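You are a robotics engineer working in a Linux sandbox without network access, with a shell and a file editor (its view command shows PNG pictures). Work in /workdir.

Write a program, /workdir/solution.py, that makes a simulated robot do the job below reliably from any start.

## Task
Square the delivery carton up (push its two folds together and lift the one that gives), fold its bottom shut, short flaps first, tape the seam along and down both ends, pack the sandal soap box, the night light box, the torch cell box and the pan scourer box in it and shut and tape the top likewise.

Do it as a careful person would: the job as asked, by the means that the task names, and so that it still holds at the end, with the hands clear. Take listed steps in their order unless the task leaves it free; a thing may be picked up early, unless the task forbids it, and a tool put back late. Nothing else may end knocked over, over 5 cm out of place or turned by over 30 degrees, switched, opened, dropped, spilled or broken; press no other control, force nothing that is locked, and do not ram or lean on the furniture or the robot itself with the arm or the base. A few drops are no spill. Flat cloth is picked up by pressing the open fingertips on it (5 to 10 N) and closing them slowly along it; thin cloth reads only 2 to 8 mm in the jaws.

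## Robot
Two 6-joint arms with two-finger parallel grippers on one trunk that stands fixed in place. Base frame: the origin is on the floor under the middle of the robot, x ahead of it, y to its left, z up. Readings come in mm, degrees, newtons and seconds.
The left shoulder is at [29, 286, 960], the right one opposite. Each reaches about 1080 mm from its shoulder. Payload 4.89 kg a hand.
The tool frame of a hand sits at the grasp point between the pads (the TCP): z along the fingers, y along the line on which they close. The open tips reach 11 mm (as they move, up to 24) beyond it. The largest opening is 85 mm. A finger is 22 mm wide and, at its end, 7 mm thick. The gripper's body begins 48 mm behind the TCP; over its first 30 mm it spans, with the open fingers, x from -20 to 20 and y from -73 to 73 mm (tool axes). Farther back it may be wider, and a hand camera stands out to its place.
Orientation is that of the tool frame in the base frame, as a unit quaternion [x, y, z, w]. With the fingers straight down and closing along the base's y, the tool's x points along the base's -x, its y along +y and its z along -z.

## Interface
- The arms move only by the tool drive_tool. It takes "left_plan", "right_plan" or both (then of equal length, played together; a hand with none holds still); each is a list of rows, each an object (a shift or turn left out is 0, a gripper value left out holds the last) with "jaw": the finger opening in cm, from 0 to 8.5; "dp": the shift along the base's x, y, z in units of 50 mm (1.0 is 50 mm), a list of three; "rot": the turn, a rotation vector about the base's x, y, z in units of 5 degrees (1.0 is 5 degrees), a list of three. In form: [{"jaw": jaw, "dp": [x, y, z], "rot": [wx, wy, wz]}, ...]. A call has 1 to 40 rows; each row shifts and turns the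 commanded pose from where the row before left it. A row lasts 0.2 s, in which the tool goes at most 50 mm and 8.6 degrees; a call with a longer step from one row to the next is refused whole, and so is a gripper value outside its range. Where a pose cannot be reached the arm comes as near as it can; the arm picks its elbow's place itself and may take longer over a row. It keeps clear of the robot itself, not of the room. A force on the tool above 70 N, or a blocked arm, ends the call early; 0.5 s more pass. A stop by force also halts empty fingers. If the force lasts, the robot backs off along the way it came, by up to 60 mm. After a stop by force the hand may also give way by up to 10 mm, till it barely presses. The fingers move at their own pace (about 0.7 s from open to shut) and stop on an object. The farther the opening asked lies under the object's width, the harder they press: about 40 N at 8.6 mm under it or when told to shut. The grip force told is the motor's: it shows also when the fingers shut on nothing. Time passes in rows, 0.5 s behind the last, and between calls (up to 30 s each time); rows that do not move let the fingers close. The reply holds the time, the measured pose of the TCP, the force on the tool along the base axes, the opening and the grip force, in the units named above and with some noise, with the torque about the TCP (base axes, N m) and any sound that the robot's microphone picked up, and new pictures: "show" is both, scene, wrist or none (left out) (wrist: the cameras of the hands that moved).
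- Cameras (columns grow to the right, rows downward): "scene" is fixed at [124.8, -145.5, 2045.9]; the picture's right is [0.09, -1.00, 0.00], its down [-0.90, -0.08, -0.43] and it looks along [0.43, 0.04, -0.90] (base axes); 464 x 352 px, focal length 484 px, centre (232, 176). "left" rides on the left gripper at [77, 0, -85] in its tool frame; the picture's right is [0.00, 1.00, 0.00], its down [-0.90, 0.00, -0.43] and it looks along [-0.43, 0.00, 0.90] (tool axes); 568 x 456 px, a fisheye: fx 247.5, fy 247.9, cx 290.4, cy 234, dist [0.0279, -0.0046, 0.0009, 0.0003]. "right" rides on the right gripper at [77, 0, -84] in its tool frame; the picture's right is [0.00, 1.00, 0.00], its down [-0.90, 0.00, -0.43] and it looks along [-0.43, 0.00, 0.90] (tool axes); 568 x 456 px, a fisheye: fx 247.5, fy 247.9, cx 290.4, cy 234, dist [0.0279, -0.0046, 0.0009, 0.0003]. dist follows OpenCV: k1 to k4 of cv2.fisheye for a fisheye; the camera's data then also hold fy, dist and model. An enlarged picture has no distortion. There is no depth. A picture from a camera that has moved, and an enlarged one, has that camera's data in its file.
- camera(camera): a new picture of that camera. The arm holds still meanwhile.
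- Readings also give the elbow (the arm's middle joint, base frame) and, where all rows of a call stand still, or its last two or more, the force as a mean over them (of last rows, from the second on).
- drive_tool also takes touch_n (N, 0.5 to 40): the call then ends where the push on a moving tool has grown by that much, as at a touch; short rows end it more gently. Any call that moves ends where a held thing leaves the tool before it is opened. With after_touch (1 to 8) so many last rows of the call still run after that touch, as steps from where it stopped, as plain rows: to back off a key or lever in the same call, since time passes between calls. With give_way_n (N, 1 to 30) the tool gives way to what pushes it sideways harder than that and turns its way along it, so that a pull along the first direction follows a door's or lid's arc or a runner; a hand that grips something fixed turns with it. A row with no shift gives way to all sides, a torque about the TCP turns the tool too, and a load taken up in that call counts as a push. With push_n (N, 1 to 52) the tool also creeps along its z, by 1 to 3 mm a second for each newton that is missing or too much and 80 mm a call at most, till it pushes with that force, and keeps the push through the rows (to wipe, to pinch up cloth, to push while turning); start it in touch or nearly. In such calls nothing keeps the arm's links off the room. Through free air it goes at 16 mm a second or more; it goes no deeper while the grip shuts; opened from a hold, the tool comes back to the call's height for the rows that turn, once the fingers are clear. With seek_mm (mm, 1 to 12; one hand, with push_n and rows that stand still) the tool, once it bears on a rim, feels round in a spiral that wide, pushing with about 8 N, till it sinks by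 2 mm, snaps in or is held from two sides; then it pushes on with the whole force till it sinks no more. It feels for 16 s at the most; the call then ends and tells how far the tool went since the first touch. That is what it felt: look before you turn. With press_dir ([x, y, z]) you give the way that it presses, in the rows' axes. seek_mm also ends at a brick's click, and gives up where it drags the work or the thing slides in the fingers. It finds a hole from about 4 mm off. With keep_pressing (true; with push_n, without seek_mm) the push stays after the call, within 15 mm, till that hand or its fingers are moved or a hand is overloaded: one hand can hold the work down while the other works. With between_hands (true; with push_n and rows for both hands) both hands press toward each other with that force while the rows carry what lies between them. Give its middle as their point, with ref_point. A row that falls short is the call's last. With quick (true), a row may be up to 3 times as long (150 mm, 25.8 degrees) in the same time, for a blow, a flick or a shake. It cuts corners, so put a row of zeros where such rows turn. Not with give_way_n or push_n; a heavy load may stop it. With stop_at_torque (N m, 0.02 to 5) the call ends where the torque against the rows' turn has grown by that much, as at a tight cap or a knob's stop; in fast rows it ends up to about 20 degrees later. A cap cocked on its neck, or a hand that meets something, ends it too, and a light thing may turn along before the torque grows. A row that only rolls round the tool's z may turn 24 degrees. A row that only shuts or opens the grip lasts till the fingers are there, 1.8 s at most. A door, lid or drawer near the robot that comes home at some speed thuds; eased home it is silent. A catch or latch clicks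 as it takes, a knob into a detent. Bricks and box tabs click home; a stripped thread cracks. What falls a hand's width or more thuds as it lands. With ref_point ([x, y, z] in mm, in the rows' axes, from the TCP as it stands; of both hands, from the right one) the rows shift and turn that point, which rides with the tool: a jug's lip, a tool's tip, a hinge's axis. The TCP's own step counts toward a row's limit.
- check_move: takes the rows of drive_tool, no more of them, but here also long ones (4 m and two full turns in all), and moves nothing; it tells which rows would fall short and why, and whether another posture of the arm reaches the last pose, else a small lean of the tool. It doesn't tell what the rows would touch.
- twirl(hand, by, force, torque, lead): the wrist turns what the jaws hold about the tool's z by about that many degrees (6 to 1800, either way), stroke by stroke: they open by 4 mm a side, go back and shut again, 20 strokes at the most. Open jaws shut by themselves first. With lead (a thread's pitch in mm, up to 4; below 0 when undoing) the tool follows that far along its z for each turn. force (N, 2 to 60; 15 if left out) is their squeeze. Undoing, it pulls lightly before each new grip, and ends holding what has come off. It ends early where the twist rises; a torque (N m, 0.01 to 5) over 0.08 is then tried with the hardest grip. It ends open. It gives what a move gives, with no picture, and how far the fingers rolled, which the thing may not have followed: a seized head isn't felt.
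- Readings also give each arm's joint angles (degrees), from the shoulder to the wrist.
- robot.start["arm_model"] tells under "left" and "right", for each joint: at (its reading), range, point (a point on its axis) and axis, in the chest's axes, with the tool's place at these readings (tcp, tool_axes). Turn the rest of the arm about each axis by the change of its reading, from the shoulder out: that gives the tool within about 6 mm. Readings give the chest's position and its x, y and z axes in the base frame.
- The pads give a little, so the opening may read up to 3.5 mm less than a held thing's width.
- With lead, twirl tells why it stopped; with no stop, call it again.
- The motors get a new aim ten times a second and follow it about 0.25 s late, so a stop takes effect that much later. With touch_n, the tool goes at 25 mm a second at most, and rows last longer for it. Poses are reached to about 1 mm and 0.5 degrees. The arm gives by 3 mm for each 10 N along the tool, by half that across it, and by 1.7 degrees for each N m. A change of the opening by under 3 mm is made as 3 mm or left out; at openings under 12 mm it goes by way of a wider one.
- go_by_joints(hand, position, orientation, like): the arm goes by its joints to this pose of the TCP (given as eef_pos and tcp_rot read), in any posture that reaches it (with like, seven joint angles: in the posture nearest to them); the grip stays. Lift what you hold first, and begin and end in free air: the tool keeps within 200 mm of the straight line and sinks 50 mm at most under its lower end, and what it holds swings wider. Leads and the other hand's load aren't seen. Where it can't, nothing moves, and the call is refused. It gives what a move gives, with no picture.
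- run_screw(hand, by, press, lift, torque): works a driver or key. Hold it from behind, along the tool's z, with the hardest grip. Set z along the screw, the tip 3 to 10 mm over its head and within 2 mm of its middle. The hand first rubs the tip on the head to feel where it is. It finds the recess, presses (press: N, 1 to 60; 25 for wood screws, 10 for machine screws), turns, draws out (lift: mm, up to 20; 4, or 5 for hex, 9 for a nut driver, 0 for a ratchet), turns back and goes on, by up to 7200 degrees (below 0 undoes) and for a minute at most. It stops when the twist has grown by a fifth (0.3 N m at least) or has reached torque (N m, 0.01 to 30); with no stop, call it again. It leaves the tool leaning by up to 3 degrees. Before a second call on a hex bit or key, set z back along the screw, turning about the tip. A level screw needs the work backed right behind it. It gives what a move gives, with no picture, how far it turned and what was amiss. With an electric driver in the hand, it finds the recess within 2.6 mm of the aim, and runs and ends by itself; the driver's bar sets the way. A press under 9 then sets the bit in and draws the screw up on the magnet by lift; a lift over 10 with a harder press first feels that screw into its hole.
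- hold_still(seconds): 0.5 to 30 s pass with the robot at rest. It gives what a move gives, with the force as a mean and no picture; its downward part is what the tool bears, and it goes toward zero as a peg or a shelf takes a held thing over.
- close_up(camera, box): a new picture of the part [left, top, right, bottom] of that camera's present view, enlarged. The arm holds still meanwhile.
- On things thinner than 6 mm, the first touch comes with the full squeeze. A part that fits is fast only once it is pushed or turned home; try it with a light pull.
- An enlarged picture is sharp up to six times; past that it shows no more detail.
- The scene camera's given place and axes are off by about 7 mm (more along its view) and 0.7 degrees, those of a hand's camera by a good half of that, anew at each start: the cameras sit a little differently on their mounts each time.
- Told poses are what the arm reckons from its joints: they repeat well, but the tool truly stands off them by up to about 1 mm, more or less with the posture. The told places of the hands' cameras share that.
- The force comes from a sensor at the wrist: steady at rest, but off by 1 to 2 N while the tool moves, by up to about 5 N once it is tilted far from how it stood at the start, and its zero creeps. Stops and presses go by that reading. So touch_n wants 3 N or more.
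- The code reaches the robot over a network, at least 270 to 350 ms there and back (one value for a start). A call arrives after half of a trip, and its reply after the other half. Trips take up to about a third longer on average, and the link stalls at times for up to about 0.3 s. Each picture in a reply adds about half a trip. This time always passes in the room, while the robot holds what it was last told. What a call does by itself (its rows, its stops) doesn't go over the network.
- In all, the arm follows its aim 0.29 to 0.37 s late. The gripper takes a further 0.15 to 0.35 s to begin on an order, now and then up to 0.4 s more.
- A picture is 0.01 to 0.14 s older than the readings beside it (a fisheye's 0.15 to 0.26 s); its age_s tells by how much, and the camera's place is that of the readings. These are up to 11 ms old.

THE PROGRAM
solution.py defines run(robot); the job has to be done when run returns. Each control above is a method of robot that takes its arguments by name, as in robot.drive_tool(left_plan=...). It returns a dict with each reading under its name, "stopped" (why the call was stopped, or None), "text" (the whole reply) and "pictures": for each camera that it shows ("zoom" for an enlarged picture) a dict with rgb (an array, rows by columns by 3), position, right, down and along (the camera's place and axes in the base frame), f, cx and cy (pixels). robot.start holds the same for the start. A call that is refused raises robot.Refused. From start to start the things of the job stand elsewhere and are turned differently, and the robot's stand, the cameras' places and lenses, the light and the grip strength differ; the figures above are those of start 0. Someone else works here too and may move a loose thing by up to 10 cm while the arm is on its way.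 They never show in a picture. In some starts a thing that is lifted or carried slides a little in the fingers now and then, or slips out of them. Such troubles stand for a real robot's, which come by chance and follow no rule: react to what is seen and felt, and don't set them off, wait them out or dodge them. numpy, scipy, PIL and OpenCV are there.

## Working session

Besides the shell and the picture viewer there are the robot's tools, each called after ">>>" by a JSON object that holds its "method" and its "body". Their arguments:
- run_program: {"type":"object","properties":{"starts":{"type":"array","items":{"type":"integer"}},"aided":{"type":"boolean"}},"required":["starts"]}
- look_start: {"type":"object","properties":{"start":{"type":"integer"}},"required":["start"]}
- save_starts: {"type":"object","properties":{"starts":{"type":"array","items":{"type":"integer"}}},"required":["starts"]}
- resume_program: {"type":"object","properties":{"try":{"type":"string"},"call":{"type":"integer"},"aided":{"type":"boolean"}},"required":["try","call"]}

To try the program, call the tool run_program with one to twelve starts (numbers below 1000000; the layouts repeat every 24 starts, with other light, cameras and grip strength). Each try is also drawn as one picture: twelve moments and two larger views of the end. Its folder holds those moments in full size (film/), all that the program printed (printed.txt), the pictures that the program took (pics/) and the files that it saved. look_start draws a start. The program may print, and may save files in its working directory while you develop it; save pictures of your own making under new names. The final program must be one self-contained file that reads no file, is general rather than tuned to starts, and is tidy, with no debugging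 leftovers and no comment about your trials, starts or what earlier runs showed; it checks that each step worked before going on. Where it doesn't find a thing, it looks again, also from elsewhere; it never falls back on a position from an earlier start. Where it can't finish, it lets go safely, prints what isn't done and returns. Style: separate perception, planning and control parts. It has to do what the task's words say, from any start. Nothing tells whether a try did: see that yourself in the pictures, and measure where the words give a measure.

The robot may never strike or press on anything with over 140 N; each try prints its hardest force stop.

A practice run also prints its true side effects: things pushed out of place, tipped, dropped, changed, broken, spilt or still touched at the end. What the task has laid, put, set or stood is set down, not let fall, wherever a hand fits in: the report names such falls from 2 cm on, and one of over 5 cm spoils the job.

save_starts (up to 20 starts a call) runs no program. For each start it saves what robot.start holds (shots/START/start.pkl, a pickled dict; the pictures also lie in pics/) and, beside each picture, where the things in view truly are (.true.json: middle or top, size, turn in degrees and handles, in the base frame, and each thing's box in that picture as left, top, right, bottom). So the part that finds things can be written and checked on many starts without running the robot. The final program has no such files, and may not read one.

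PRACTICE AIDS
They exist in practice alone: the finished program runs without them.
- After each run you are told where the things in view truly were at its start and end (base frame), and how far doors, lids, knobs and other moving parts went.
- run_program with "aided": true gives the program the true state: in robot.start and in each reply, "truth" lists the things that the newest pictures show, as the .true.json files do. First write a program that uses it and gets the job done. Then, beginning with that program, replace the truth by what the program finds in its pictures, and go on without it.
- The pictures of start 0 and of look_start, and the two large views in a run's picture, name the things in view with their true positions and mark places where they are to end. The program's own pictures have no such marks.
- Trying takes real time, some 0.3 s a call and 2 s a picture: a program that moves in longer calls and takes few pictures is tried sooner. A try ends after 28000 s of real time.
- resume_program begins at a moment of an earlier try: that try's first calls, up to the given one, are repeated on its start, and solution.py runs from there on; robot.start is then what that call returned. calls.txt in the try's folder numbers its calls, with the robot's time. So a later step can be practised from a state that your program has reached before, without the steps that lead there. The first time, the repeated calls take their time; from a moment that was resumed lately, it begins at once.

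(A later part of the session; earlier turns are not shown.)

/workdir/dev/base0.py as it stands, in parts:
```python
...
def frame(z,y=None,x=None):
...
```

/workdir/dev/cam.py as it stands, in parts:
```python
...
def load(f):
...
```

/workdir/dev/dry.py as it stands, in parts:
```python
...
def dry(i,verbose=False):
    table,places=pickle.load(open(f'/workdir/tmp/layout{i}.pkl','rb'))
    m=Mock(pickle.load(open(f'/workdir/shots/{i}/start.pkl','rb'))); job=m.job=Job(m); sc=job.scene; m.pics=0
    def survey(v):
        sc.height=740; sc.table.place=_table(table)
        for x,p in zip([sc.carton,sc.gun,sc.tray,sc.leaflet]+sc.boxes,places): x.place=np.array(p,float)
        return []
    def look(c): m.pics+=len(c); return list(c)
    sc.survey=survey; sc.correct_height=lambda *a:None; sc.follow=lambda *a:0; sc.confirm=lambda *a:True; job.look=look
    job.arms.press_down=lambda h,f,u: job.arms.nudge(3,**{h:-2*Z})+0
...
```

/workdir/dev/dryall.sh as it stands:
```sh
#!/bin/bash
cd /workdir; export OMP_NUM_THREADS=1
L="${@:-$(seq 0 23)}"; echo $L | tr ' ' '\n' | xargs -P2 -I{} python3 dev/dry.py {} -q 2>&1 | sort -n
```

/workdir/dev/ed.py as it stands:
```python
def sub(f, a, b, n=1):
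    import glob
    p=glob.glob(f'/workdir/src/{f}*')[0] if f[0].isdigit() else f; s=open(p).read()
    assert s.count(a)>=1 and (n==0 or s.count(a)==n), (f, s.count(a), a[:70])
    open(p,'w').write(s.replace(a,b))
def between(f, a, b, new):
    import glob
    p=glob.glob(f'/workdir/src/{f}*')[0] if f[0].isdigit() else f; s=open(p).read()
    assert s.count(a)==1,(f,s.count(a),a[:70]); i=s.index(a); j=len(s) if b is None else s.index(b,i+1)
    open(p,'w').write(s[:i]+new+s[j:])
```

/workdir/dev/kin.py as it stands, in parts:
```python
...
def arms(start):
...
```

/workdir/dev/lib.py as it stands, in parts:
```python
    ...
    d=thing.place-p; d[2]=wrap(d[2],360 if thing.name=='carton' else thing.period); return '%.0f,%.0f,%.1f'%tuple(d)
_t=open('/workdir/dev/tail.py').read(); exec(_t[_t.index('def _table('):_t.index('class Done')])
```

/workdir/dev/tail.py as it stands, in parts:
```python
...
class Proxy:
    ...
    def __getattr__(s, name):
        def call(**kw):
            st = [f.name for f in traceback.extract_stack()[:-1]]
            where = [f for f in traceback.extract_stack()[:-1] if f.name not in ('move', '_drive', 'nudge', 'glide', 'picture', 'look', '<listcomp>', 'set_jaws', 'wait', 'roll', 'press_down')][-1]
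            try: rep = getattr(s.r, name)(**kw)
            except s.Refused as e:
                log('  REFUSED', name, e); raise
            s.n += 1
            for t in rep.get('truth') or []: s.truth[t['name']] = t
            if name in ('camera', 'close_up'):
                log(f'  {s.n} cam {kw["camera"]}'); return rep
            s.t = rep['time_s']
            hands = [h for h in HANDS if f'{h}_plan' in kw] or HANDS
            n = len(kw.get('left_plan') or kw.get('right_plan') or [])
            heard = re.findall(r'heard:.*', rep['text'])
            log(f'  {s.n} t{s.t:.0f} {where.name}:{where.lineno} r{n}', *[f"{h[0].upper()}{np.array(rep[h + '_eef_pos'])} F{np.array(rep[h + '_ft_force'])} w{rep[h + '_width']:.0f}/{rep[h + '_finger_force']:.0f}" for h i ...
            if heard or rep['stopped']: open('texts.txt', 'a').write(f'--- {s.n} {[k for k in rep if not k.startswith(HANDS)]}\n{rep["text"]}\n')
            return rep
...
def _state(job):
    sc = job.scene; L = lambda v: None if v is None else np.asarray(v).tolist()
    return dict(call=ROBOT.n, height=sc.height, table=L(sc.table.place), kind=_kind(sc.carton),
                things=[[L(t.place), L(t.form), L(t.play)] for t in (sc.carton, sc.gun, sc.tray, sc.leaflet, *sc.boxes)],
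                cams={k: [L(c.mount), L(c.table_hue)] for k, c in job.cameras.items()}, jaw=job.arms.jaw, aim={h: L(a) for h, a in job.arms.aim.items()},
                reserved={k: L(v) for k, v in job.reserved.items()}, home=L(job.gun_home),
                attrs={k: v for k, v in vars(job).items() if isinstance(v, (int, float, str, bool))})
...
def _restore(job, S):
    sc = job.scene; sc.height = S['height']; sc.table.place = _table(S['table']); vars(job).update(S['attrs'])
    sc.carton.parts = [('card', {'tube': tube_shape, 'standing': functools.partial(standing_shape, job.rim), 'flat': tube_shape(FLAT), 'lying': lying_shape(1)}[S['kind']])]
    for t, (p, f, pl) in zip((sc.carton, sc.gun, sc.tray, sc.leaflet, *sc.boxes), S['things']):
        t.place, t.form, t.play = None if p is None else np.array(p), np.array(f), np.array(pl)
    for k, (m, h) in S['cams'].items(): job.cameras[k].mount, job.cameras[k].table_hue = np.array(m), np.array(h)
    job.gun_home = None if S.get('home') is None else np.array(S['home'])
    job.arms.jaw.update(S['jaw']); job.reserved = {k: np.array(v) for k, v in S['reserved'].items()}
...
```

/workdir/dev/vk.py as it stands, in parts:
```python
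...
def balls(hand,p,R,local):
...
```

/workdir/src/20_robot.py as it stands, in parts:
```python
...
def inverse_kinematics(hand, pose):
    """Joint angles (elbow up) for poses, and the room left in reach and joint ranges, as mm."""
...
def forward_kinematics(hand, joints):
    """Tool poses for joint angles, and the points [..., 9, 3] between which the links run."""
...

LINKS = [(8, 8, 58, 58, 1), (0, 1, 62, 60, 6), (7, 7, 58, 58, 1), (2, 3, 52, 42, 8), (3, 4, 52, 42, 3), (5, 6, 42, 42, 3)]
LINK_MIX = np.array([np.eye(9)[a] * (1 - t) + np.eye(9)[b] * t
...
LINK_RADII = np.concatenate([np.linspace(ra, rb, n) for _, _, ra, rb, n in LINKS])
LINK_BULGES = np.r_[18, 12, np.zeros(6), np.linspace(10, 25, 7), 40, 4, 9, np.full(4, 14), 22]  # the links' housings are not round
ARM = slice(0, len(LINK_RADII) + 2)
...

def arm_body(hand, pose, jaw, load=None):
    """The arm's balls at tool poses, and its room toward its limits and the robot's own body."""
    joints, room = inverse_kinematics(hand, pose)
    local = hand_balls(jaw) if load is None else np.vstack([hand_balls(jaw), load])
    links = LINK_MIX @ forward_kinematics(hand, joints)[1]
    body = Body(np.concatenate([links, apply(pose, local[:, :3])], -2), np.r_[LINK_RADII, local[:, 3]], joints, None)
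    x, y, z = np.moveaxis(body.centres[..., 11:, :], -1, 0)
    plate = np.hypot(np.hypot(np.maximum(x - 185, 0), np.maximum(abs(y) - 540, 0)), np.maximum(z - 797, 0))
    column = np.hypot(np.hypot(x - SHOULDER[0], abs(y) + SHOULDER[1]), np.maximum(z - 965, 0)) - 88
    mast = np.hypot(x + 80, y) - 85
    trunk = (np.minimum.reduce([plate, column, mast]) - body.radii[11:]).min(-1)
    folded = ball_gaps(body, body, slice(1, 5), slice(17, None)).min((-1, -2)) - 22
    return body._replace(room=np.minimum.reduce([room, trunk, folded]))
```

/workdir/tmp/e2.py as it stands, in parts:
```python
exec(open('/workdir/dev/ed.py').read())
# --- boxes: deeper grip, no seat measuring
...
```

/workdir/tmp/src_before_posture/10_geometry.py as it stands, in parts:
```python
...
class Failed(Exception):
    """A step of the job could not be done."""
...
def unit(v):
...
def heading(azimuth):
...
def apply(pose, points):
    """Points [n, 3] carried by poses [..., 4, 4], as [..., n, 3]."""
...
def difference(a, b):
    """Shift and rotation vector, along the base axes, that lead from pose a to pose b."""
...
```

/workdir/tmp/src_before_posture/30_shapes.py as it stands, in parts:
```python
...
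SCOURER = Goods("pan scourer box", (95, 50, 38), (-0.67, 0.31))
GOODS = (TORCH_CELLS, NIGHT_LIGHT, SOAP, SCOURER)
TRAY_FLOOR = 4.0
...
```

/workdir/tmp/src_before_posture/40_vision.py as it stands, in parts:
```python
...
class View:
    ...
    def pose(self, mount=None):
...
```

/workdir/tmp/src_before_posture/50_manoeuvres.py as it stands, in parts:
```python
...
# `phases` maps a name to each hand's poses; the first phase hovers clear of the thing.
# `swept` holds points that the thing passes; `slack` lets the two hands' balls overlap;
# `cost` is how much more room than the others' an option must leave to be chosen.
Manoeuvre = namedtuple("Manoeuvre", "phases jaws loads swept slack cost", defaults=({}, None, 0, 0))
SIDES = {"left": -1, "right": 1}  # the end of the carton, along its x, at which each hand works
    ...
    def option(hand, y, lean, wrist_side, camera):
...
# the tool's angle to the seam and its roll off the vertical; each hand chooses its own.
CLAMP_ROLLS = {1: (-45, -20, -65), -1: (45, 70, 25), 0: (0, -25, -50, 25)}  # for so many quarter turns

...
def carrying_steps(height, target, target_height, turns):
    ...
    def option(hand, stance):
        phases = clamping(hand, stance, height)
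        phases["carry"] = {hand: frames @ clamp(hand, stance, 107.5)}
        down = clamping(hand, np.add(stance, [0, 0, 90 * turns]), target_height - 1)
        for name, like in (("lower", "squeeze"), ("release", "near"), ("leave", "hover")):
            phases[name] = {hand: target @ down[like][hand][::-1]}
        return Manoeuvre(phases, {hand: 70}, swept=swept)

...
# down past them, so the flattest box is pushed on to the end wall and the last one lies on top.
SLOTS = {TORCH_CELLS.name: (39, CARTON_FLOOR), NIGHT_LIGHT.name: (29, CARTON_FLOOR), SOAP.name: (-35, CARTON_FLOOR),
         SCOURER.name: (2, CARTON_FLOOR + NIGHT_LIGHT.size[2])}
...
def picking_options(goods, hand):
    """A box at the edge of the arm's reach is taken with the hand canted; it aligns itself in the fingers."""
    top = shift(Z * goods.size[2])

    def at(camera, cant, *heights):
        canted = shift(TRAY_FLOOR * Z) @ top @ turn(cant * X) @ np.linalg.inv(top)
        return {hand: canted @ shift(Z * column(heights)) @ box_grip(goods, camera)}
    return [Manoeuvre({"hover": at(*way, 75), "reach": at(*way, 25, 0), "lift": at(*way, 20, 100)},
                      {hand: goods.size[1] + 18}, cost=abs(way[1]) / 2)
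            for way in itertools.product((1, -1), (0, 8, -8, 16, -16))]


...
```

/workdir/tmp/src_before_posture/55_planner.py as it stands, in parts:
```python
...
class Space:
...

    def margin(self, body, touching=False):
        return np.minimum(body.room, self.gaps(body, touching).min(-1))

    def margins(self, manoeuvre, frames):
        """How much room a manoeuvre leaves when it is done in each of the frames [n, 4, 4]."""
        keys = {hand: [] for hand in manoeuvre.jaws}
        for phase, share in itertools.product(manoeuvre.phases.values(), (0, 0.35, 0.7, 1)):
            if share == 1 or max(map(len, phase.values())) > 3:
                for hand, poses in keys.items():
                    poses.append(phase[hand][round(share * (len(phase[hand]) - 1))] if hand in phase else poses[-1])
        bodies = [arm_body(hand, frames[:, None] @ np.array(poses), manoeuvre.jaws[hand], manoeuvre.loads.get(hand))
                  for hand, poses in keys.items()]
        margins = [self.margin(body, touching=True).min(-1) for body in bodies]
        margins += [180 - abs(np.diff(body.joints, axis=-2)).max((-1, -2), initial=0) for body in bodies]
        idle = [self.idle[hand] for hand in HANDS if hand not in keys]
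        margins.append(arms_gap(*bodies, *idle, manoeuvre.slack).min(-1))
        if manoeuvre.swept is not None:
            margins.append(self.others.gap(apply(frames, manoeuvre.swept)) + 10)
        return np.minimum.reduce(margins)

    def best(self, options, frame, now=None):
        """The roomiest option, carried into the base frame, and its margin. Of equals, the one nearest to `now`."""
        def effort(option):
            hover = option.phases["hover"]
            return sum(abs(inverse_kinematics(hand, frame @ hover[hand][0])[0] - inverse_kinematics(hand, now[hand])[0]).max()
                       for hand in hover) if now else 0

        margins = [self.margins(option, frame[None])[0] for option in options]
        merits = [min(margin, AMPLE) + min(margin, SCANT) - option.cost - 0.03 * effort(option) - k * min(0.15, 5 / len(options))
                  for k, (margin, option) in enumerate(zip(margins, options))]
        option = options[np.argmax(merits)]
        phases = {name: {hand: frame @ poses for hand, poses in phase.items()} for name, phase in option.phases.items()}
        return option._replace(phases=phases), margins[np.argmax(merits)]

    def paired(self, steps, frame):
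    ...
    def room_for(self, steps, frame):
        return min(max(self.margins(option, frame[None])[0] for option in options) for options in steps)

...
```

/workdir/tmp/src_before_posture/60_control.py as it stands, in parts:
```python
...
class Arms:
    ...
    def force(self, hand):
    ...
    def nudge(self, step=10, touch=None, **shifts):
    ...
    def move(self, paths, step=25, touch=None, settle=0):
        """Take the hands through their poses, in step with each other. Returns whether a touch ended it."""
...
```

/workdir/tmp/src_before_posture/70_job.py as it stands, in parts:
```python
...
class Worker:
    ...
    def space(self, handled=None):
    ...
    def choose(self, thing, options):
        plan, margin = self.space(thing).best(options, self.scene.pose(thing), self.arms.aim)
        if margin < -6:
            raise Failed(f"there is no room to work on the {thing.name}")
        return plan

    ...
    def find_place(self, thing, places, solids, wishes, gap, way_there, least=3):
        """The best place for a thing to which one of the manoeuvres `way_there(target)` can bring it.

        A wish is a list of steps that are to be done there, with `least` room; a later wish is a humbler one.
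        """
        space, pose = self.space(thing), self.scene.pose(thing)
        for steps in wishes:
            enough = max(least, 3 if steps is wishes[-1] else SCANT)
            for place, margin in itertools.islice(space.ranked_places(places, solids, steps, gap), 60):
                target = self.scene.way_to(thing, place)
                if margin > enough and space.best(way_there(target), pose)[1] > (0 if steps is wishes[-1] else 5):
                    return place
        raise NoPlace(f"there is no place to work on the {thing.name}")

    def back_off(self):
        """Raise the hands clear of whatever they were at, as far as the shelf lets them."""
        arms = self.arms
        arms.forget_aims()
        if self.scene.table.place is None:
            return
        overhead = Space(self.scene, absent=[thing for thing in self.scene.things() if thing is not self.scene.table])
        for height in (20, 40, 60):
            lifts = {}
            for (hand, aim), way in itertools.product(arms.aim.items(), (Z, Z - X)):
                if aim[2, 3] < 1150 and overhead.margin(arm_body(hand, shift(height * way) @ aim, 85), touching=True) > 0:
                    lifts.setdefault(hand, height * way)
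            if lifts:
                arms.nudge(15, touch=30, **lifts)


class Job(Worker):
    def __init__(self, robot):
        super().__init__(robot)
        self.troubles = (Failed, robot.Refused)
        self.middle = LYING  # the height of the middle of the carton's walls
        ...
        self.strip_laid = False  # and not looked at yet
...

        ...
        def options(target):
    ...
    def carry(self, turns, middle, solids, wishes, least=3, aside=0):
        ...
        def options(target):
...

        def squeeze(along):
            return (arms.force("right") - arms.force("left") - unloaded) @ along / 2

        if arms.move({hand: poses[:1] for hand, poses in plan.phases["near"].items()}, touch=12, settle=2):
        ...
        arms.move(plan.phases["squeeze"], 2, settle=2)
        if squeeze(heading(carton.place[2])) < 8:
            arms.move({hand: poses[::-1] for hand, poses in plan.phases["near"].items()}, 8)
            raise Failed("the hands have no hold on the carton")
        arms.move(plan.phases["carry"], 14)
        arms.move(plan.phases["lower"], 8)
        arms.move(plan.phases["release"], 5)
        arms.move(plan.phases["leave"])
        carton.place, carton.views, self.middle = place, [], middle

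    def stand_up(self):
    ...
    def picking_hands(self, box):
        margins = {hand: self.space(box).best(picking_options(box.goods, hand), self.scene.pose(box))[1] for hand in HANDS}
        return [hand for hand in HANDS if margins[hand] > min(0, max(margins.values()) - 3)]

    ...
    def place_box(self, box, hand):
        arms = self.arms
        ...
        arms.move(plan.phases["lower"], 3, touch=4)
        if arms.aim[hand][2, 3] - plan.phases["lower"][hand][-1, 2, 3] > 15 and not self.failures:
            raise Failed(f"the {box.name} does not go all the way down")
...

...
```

```bash
cd /workdir && grep -H -A3 -B1 "carry:[0-9]* r[0-9][0-9] .*held" runs/039*/log.txt runs/04[26]*/log.txt | grep -v start37 | cut -c1-215; echo; grep -h "carry:" runs/042_start28/log.txt | cut -c1-150 | head -26
```

```text
runs/039_start35/log.txt-  176 t605 carry:1789 r7 L[639.5 -43.7 871.6] F[-3.5 11.2  1.5] w82/3 R[ 723.9 -293.2  869.5] F[  6.2 -13.5   1.3] w62/4 
runs/039_start35/log.txt:  177 t607 carry:1793 r40 L[639.4 -42.1 905.7] F[-0.9  3.6  0.5] w69/1 R[ 724.  -294.5  902.6] F[ 3.3 -5.1 -1.2] w61/1 stopped in row 3 (left hand): the held thing left the tool; the command
runs/039_start35/log.txt-  178 t616 carry:1793 r38 L[650.9 -39.4 919.7] F[-1.9 19.6 -2.2] w70/3 R[ 698.3 -298.1  916. ] F[  4.6 -20.7   3.2] w71/5 
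runs/039_start35/log.txt-  179 t619 carry:1794 r13 L[650.6 -39.3 824. ] F[-2.  19.8 -0.3] w70/3 R[ 698.2 -298.   819.7] F[  5.  -21.2   6.4] w72/6 
runs/039_start35/log.txt-  180 t621 carry:1795 r6 L[648.  -28.2 823.8] F[ 2.1 -1.  -1.3] w69/0 R[ 700.4 -308.5  818.7] F[ 0.2 -0.8  2.9] w69/0 stopped in row 5 (right hand): the held thing left the tool; the command
--
runs/039_start40/log.txt-  62 t192 carry:1789 r7 L[ 661.2 -122.6  819.7] F[-6.6  8.5 -1.6] w69/2 R[ 827.3 -323.8  820.9] F[  4.9 -11.2  -0.7] w81/3 
runs/039_start40/log.txt:  63 t201 carry:1793 r40 L[713.2 -94.2 917.3] F[-1.5  3.9 -1.6] w62/0 R[ 780.3 -350.6  919.3] F[ 1.1 -7.1 -1.5] w69/0 stopped in row 37 (left hand): the held thing left the tool; the command
runs/039_start40/log.txt-  64 t203 carry:1793 r7 L[725.9 -92.  915. ] F[-2.7 15.1 -2.1] w72/6 R[ 769.1 -350.6  918.1] F[  2.3 -18.8   0.4] w70/5 
runs/039_start40/log.txt-  65 t205 carry:1794 r7 L[725.6 -92.2 869.1] F[-2.3 15.7  4.5] w72/6 R[ 768.7 -352.1  869.6] F[  2.2 -22.6  -0.7] w71/6 
runs/039_start40/log.txt-  66 t207 carry:1795 r6 L[722.3 -83.9 866.4] F[-0.9 -0.8 -2. ] w61/0 R[ 770.6 -358.3  867.3] F[ 0.1 -3.5 -0.6] w69/0 stopped in row 4 (left hand): the held thing left the tool; the commanded
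--
runs/042_start38/log.txt-  148 t469 carry:1863 r7 L[ 540.  -117.1  823.6] F[-6.1 16.4  3.2] w71/4 R[ 624.1 -366.1  820.2] F[  6.7 -17.6  -2.5] w72/6 
runs/042_start38/log.txt:  149 t471 carry:1867 r40 L[ 539.9 -116.   885.5] F[0.3 3.3 0.2] w70/0 R[ 624.6 -366.7  882.3] F[ 1.1 -4.6 -3.1] w70/1 stopped in row 5 (left hand): the held thing left the tool; the comman
runs/042_start38/log.txt-  150 t480 carry:1867 r39 L[ 516.4 -146.9  922.1] F[-5.7  7.9  0.8] w71/2 R[ 683.7 -340.   917.3] F[ 5.4 -9.5 -2.7] w73/4 
runs/042_start38/log.txt-  151 t484 carry:1868 r16 L[ 516.4 -147.   798.5] F[-6.5  8.7  1.3] w71/3 R[ 683.1 -341.4  796. ] F[ 3.6 -8.8  1.7] w73/3 
runs/042_start38/log.txt-  152 t486 carry:1869 r6 L[ 509.5 -139.1  798.1] F[-0.6 -0.4 -0.2] w70/0 R[ 690.2 -348.1  793.5] F[ 0.3 -1.4 -2.5] w70/0 stopped in row 4 (right hand): the held thing left the tool; the comm
--
runs/042_start42/log.txt-  36 t137 carry:1863 r7 L[639.4 -66.8 824.9] F[-13.4  13.7   1.7] w71/4 R[ 792.5 -278.7  822.2] F[ 13.5 -15.3   3.8] w71/3 
runs/042_start42/log.txt:  37 t140 carry:1867 r40 L[639.3 -66.2 910.5] F[-3.4  1.6  0.8] w69/0 R[ 792.6 -279.3  908.6] F[ 3.  -3.1  3.4] w70/0 stopped in row 7 (left hand): the held thing left the tool; the comman
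runs/042_start42/log.txt-  38 t148 carry:1867 r37 L[542.1 -64.6 917.9] F[-16.8  13.8   0.4] w70/4 R[ 707.2 -268.1  922.6] F[ 15.7 -17.9  -0.1] w71/4 
runs/042_start42/log.txt-  39 t151 carry:1868 r7 L[541.5 -64.6 869.2] F[-16.8  12.1   4.1] w70/5 R[ 707.2 -267.7  873.7] F[ 15.2 -17.4   0.3] w71/4 
runs/042_start42/log.txt-  40 t152 carry:1869 r6 L[532.6 -53.8 868.4] F[-2.5 -3.7  0.1] w69/0 R[ 714.7 -276.3  872.8] F[ 1.1  0.  -0.3] w70/0 stopped in row 5 (right hand): the held thing left the tool; the comma
--

  33 t125 carry:1860 r7 L[658.5 -60.7 825.3] F[-0.2  0.9  1.2] w71/0 R[ 820.6 -318.7  822.6] F[-1.   0.7  1. ] w71/0 
  34 t127 carry:1862 r5 L[668.6 -76.7 825.9] F[-0.6  1.6  1.1] w71/0 R[ 810.7 -302.9  822.6] F[-1.3  0.6  0.9] w71/0 
  35 t130 carry:1863 r7 L[670.9 -79.4 825.4] F[-9.7 15.8  3.3] w71/4 R[ 808.3 -301.6  823.7] F[  7.9 -12.    0.2] w71/2 
  36 t139 carry:1867 r40 L[551.8 -60.3 919.2] F[-11.5  15.2   0.3] w71/4 R[ 714.2 -265.1  924.8] F[ 10.  -14.5   0.1] w71/3 
  37 t140 carry:1867 r3 L[541.1 -59.3 917.6] F[-12.8  16.    0.7] w71/4 R[ 706.2 -261.7  924. ] F[ 11.7 -14.5  -0.7] w71/3 
  38 t142 carry:1868 r7 L[540.3 -59.5 868.6] F[-14.6  16.6   4.7] w71/4 R[ 705.9 -261.4  875.3] F[ 12.7 -15.7  -0.4] w71/4 
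  39 t144 carry:1869 r6 L[531.4 -50.  869.1] F[-0.5  0.7  0.6] w71/0 R[ 712.2 -268.5  874.2] F[-1.1  0.6  0.2] w71/0 stopped in row 4 (left hand): the
  40 t145 carry:1869 r3 L[526.2 -39.7 867.9] F[-1.   1.1  0.6] w71/0 R[ 719.3 -277.3  872.8] F[-1.   0.6  0.8] w71/0 
  41 t147 carry:1870 r5 L[507.  -16.8 977.7] F[-1.2  0.9  0.1] w71/0 R[ 739.5 -300.2  982.4] F[-1.   0.7  0. ] w71/0 
  128 t426 carry:1860 r7 L[518.8 -51.8 872.1] F[-0.2  0.9 -0.3] w70/0 R[ 726.7 -276.7  874.7] F[-0.5  1.3  0.5] w71/0 
  129 t428 carry:1862 r5 L[532.2 -66.  872.3] F[-1.   2.1  0.6] w70/0 R[ 713.7 -263.2  874.2] F[-0.7  0.6 -0.2] w71/0 
  130 t430 carry:1863 r7 L[535.5 -69.  871.8] F[-13.7  14.3   1.9] w71/3 R[ 712.3 -261.7  875. ] F[ 11.9 -12.9  -0.2] w71/2 
  131 t440 carry:1867 r40 L[570.1 -71.7 921.1] F[-6.7 18.6  0.1] w71/2 R[ 657.  -318.3  919.9] F[  4.9 -15.6   0. ] w71/3 
  132 t443 carry:1868 r13 L[569.6 -72.  824.5] F[-6.  17.7  3.3] w71/4 R[ 657.2 -318.6  822.9] F[  4.6 -14.5   2.1] w71/4 
  133 t445 carry:1869 r6 L[565.6 -62.4 823.2] F[-0.5  1.3  0.1] w70/0 R[ 661.3 -328.   821. ] F[-0.4  1.3  0.4] w71/0 stopped in row 4 (right hand): t
  134 t446 carry:1869 r3 L[562.8 -50.7 823.2] F[-0.9  1.1  0.3] w70/0 R[ 665.2 -338.4  821.5] F[-0.3  1.4  0.3] w71/0 
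  135 t448 carry:1870 r5 L[551.7 -23.  933.6] F[-1.2  1.2  0.5] w70/0 R[ 675.3 -366.2  930.9] F[-0.7  0.8  0.2] w71/0 
  143 t478 carry:1860 r7 L[576.  -46.4 820.7] F[-1.3  0.  -0.9] w70/0 R[ 674.4 -337.9  819.7] F[-1.7  1.3  1.5] w71/0 
  144 t480 carry:1862 r5 L[582.1 -64.6 821.3] F[-1.7  1.  -0.9] w70/0 R[ 667.9 -320.   819.9] F[-1.5  0.9  1. ] w71/0 
  145 t482 carry:1863 r7 L[584.7 -67.6 820.7] F[-8.  14.4  0.5] w71/3 R[ 667.8 -317.1  820.2] F[  3.7 -12.8   1.4] w71/4 
  146 t491 carry:1867 r40 L[592.1 -59.5 921.6] F[-12.1  11.9  -1.1] w71/3 R[ 784.5 -238.2  919.3] F[  9.8 -10.2   1.8] w72/4 
  147 t493 carry:1867 r3 L[593.7 -60.4 921.7] F[-14.4  12.   -0.9] w71/3 R[ 794.4 -229.5  917.8] F[ 11.9 -10.2   1. ] w72/5 
  148 t497 carry:1868 r16 L[593.8 -61.1 801.3] F[-12.3  11.3   5.5] w72/6 R[ 794.9 -229.7  796.9] F[11.5 -9.4  2.1] w72/5 
  149 t498 carry:1869 r6 L[587.3 -54.3 799.1] F[-0.7  0.9 -0.2] w70/0 R[ 800.2 -233.8  794.1] F[-1.6  0.9  1.7] w71/0 stopped in row 4 (left hand): th
  150 t500 carry:1869 r3 L[576.2 -46.2 799.3] F[-1.1  1.3 -0.4] w70/0 R[ 812.  -242.4  793.5] F[-1.6  1.   1.5] w71/0 
  151 t502 carry:1870 r5 L[552.8 -27.1 909.5] F[-0.9  1.  -1. ] w70/0 R[ 835.5 -262.3  903.2] F[-1.6  0.8  1.6] w71/0 
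```

```bash
cd /workdir && cat > tmp/e.py <<'EOF'
exec(open('/workdir/dev/ed.py').read())
sub('20','''LINKS = [(8, 8, 58, 58, 1), (0, 1, 62, 60, 6), (7, 7, 58, 58, 1), (2, 3, 52, 42, 8), (3, 4, 52, 42, 3), (5, 6, 42, 42, 3)]''',
'''# A link runs between two points, has a radius at each and is covered by so many balls.
LINKS = [(8, 8, 58, 58, 1), (0, 1, 62, 60, 6), (7, 7, 58, 58, 1), (2, 3, 52, 42, 8), (3, 4, 52, 42, 3), (5, 6, 42, 42, 3)]''')
sub('20','''LINK_BULGES = np.r_[18, 12, np.zeros(6), np.linspace(10, 25, 7), 40, 4, 9, np.full(4, 14), 22]  # the links' housings are not round''',
'''LINK_BULGES = np.r_[18, 12, np.zeros(6), np.linspace(10, 25, 7), 40, 4, 9, np.full(4, 14), 22, 0]  # of the housings''')
# 2, 3
sub('50','''# `swept` holds points that the thing passes; `slack` lets the two hands' balls overlap;
# `cost` is how much more room than the others' an option must leave to be chosen.
Manoeuvre = namedtuple("Manoeuvre", "phases jaws loads swept slack cost", defaults=({}, None, 0, 0))''',
'''# `swept` holds points that the thing passes; `borne` its poses and half its size in the phase "carry".
# `slack` lets the two hands' balls overlap, `snug` those of the fingers and the thing's neighbours.
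# `cost` is how much more room than the others' an option must leave to be chosen.
Manoeuvre = namedtuple("Manoeuvre", "phases jaws loads swept borne slack snug cost", defaults=({}, None, None, 0, 0, 0))''')
sub('50','''            phases[name] = {hand: target @ down[like][hand][::-1]}
        return Manoeuvre(phases, {hand: 70}, swept=swept)''','''            phases[name] = {hand: target @ down[like][hand][::-1]}
        return Manoeuvre(phases, {hand: 70}, swept=swept, borne=(frames, size))''')
sub('50','''{hand: goods.size[1] + 18}, cost=abs(way[1]) / 2)''','''{hand: goods.size[1] + 18}, snug=15, cost=abs(way[1]) / 2)''')
sub('50','''0: (0, -25, -50, 25)}''','''0: (0, -25, -50, 25, -38)}''')
sub('55','''    def margin(self, body, touching=False):
        return np.minimum(body.room, self.gaps(body, touching).min(-1))
''','''    def margin(self, body, touching=False, snug=0):
        gaps = self.gaps(body, touching)
        gaps[..., FINGERS] += snug
        return np.minimum(body.room, gaps.min(-1))
''')
sub('55','''[self.margin(body, touching=True).min(-1) for body in bodies]''','''[self.margin(body, True, manoeuvre.snug).min(-1) for body in bodies]''')
sub('55','''            margins.append(self.others.gap(apply(frames, manoeuvre.swept)) + 10)
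''','''            margins.append(self.others.gap(apply(frames, manoeuvre.swept)) + 10)
        for hand, poses in manoeuvre.phases.get("carry", {}).items():
            way, half_size = manoeuvre.borne
            margins.append(links_gap(hand, frames[:, None] @ poses, frames[:, None] @ way, half_size).min(-1))
''')
sub('20','''def arm_body(hand, pose, jaw, load=None):''','''def links_gap(hand, pose, block, half_size):
    """The room between an arm's links, at tool poses, and a block at poses of its own."""
    links = LINK_MIX @ forward_kinematics(hand, inverse_kinematics(hand, pose)[0])[1]
    outside = np.maximum(abs(apply(np.linalg.inv(block), links)) - half_size, 0)
    return (np.linalg.norm(outside, axis=-1) - LINK_RADII - LINK_BULGES[:len(LINK_RADII)]).min(-1)


def arm_body(hand, pose, jaw, load=None):''')
# 7
sub('55','''        return min(max(self.margins(option, frame[None])[0] for option in options) for options in steps)''',
'''        return min((max(self.margins(option, frame[None])[0] for option in options) for options in steps), default=math.inf)''')
sub('70','''self.troubles = (Failed, robot.Refused)''','''self.troubles = (Failed, ValueError, robot.Refused)''')
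# 4
sub('70','''            if lifts:
                arms.nudge(15, touch=30, **lifts)''','''            if lifts:
                with contextlib.suppress(Failed):
                    arms.nudge(15, touch=30, **lifts)''')
# 8
sub('70','''space.best(way_there(target), pose)[1] > (0 if steps is wishes[-1] else 5):''','''space.best(way_there(target), pose)[1] > passable:''')
sub('70','''            enough = max(least, 3 if steps is wishes[-1] else SCANT)
''','''            enough, passable = (max(least, 3), -2 * self.failures) if steps is wishes[-1] else (max(least, SCANT), 5)
''')
# 5
sub('70','''        def squeeze(along):
            return (arms.force("right") - arms.force("left") - unloaded) @ along / 2
''','''        def squeeze():
            return (arms.force("right") - arms.force("left") - unloaded) @ unit(difference(*arms.aim.values())[0]) / 2
''')
sub('70','''        if squeeze(heading(carton.place[2])) < 8:''','''        if squeeze() < 8:''')
sub('70','''        arms.move(plan.phases["carry"], 14)
        arms.move(plan.phases["lower"], 8)
        arms.move(plan.phases["release"], 5)
        arms.move(plan.phases["leave"])
        carton.place, carton.views, self.middle = place, [], middle
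''','''        for half in (slice(7), slice(7, None)):
            arms.move({hand: poses[half] for hand, poses in plan.phases["carry"].items()}, 14)
            if squeeze() < 4:
                raise Failed("the carton has slipped from the hands")
            carton.place, carton.views, self.middle = place, [], middle  # past halfway, it would land like that if it fell
        arms.move(plan.phases["lower"], 8)
        arms.move(plan.phases["release"], 5)
        arms.move(plan.phases["leave"])
''')
# 6
sub('30','GOODS = (TORCH_CELLS, NIGHT_LIGHT, SOAP, SCOURER)','GOODS = (TORCH_CELLS, SOAP, NIGHT_LIGHT, SCOURER)')
sub('50','''SLOTS = {TORCH_CELLS.name: (39, CARTON_FLOOR), NIGHT_LIGHT.name: (29, CARTON_FLOOR), SOAP.name: (-35, CARTON_FLOOR),''',
'''SLOTS = {TORCH_CELLS.name: (39, CARTON_FLOOR), SOAP.name: (-37.5, CARTON_FLOOR), NIGHT_LIGHT.name: (24, CARTON_FLOOR),''')
sub('70','''[-1, 2, 3] > 15 and not self.failures''','''[-1, 2, 3] > 17 and not self.failures''')
EOF
python3 tmp/e.py && python3 - <<'EOF'
import pickle
for i in range(24):
    f=f'/workdir/tmp/layout{i}.pkl'; t,p=pickle.load(open(f,'rb')); p=list(p); p[5],p[6]=p[6],p[5]; pickle.dump((t,p),open(f,'wb'))
s=open('/workdir/dev/tail.py').read()
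s=s.replace("return dict(call=ROBOT.n,","return dict(order=2, call=ROBOT.n,")
s=s.replace("    for t, (p, f, pl) in zip(","    if 'order' not in S: S['things'][5:7] = S['things'][6:4:-1]\n    for t, (p, f, pl) in zip(")
s=s.replace("heard = re.findall(r'heard:.*', rep['text'])","heard = re.findall(r'heard:.*', rep['text']) + re.findall(r'.*leant.*', rep['text'])")
open('/workdir/dev/tail.py','w').write(s)
EOF
sed -n 1,400p src/40_vision.py | grep -n "^def \|^class " ; grep -n "== 1[0-2]" -A12 runs/046_start26/log.txt | cut -c1-200 | tail -40
```

```text
4:def ramp(value, low, high):
8:def lookup(image, pixels):
15:class Camera:
23:class View:
96:def learn_table_hue(views):
106:def outline(view, solids, spacing):
140:def silhouette(parts, rim):
155:def leaflet_marks(_, pose):
164:def search(views, marks, height, centre, reach, yaws, step):
178:def find_edges(view, material, points, tangents, outwards, reach):
202:def fit(views, parts, start, sigma, reaches=(12, 8, 5, 3, 3), calibrate=False):
246:def placed(shape, height):
259:def plan_views(views, material, height):
266:def plan_view(views, material, height):
271:def densest(chart, size):
277:def table_height_by_sight(views):
286:def table_place(views, height):
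375:== 10 pack the night light box (call 225, t 700)
376-  226 t706 travel:1678 r14 L[385.2 371.6 856.4] F[-0.2  0.2 -0.2] w60/0 R[ 430.4 -560.6 1179.8] F[0.6 0.2 0.2] w85/0 
377-  227 cam left
378-    locate night light box [384.7 365.4  82.8] share 1.00 moved 2.4 spread [0.6 0.9 0.9] TRUE [386. 365. 762. -97.]
379-    confirm 2.354988950601006 [384.7 365.4  82.8] []
380-    locate tape gun [ 567.7 -383.6   11.3] share 0.00 moved 0.0 spread [25. 25. 12.] TRUE [ 571. -383.  769.   11.]
381-  228 t710 pick_box:2232 r8 L[385.3 369.  781.9] F[-0.7  0.5  0. ] w60/0 
382-  229 t713 pick_box:2234 r3 L[385.4 369.  782.1] F[-0.5  0.4  0.2] w41/14 
383-  230 t716 pick_box:2239 r8 L[385.4 368.4 881.3] F[-0.6  0.2 -1.4] w41/14 
384-  231 t722 travel:1678 r22 L[503.9 -23.4 980.7] F[-0.6  0.7 -0.9] w41/14 R[ 429.9 -559.9 1179.8] F[0.7 0.2 0.4] w85/0 
385-  232 cam left
386-    locate carton [475.4 -11.  -29.4   0.3   0.7 -22.8 -19.4] share 0.87 moved 1.0 spread [0.9 0.8 0.2 1.  0.9 0.7 2.7] TRUE [514.  55. 792. -29.]
387-    confirm 1.0200732233841523 [476.1 -11.6 -29.4] [ -0.3   1.3 -22.9 -18.7]
--
398:== 11 pack the sandal soap box (call 239, t 745)
399-  240 t752 travel:1678 r26 L[ 430.8  330.5 1179.3] F[-0.3  0.1  0. ] w85/0 R[305.1 370.1 851.6] F[ 0.9  1.1 -0.1] w70/0 
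400-  241 cam right
401-    locate sandal soap box [306.2 365.7  87.8] share 0.97 moved 3.0 spread [0.7 0.7 1.4] TRUE [308. 364. 760. -92.]
402-    confirm 3.0121241987800538 [306.2 365.7  87.8] []
403-    locate tape gun [ 567.7 -383.6   11.3] share 0.00 moved 0.0 spread [25. 25. 12.] TRUE [ 571. -383.  769.   11.]
404-  242 t757 pick_box:2232 r9 R[307.1 368.9 775.9] F[ 0.7  1.2 -0.1] w70/0 
405-  243 t760 pick_box:2234 r3 R[307.2 368.9 776.2] F[ 0.   1.  -0.1] w52/18 
406-  244 t762 pick_box:2239 r8 R[307.1 368.9 865.3] F[ 1.1  0.5 -1.7] w52/17  out of reach, approached as far as the arm can: row 8 (row 8: the arm would meet the other arm; short by 11.0 mm and 0.0 
407-PRINT Could not pack the sandal soap box: right hand out of reach, approached as far as the arm can: row 8 (row 8: the arm would meet the other arm; short by 11.0 mm and 0.0 degrees)
408-  245 t764 note_fall:1663 r0 L[ 430.8  330.5 1179.3] F[-0.3  0.1  0.3] w85/0 R[307.1 368.9 865.1] F[ 1.1  0.9 -1.8] w52/17 
409-  246 t765 back_off:1788 r4 R[307.1 368.9 865.2] F[ 1.1  1.  -2. ] w52/16  out of reach, approached as far as the arm can: row 1 (row 1: the arm would meet the other arm; short by 10.0 mm and 0.0 
410-PRINT Could not pack the sandal soap box: right hand out of reach, approached as far as the arm can: row 1 (row 1: the arm would meet the other arm; short by 10.0 mm and 0.0 degrees)
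```

```bash
cd /workdir && cat > tmp/e.py <<'EOF'
exec(open('/workdir/dev/ed.py').read())
sub('55','''    def best(self, options, frame, now=None):
        """The roomiest option, carried into the base frame, and its margin. Of equals, the one nearest to `now`."""
''','''    def best(self, options, frame, now=None, whim=0):
        """The roomiest option, carried into the base frame, and its margin. Of equals, the one nearest to `now`.

        Options that leave up to `whim` less room get a chance too.
        """
''')
sub('55','''        option = options[np.argmax(merits)]
        phases = {name: {hand: frame @ poses for hand, poses in phase.items()} for name, phase in option.phases.items()}
        return option._replace(phases=phases), margins[np.argmax(merits)]
''','''        k = np.argmax(merits + np.random.default_rng(whim).uniform(0, whim, len(options)))
        phases = {name: {hand: frame @ poses for hand, poses in phase.items()} for name, phase in options[k].phases.items()}
        return options[k]._replace(phases=phases), margins[k]
''')
sub('70','''        plan, margin = self.space(thing).best(options, self.scene.pose(thing), self.arms.aim)
        if margin < -6:
            raise Failed(f"there is no room to work''','''        """The best of the options; where the step keeps going wrong, a different one."""
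        plan, margin = self.space(thing).best(options, self.scene.pose(thing), self.arms.aim, 10 * max(self.failures - 1, 0))
        if margin < -6:
            raise Failed(f"there is no room to work''')
sub('70','''margins[hand] > min(0, max(margins.values()) - 3)]''','''margins[hand] > min(5, max(margins.values()) - 3)]''')
EOF
python3 tmp/e.py && (time dev/dryall.sh) > tmp/dry.txt 2>&1; cat tmp/dry.txt
```

```text
Still running in the background as job /tmp/bash_jobs.1000/c0cef61cb8f2 (pid 7846).
```

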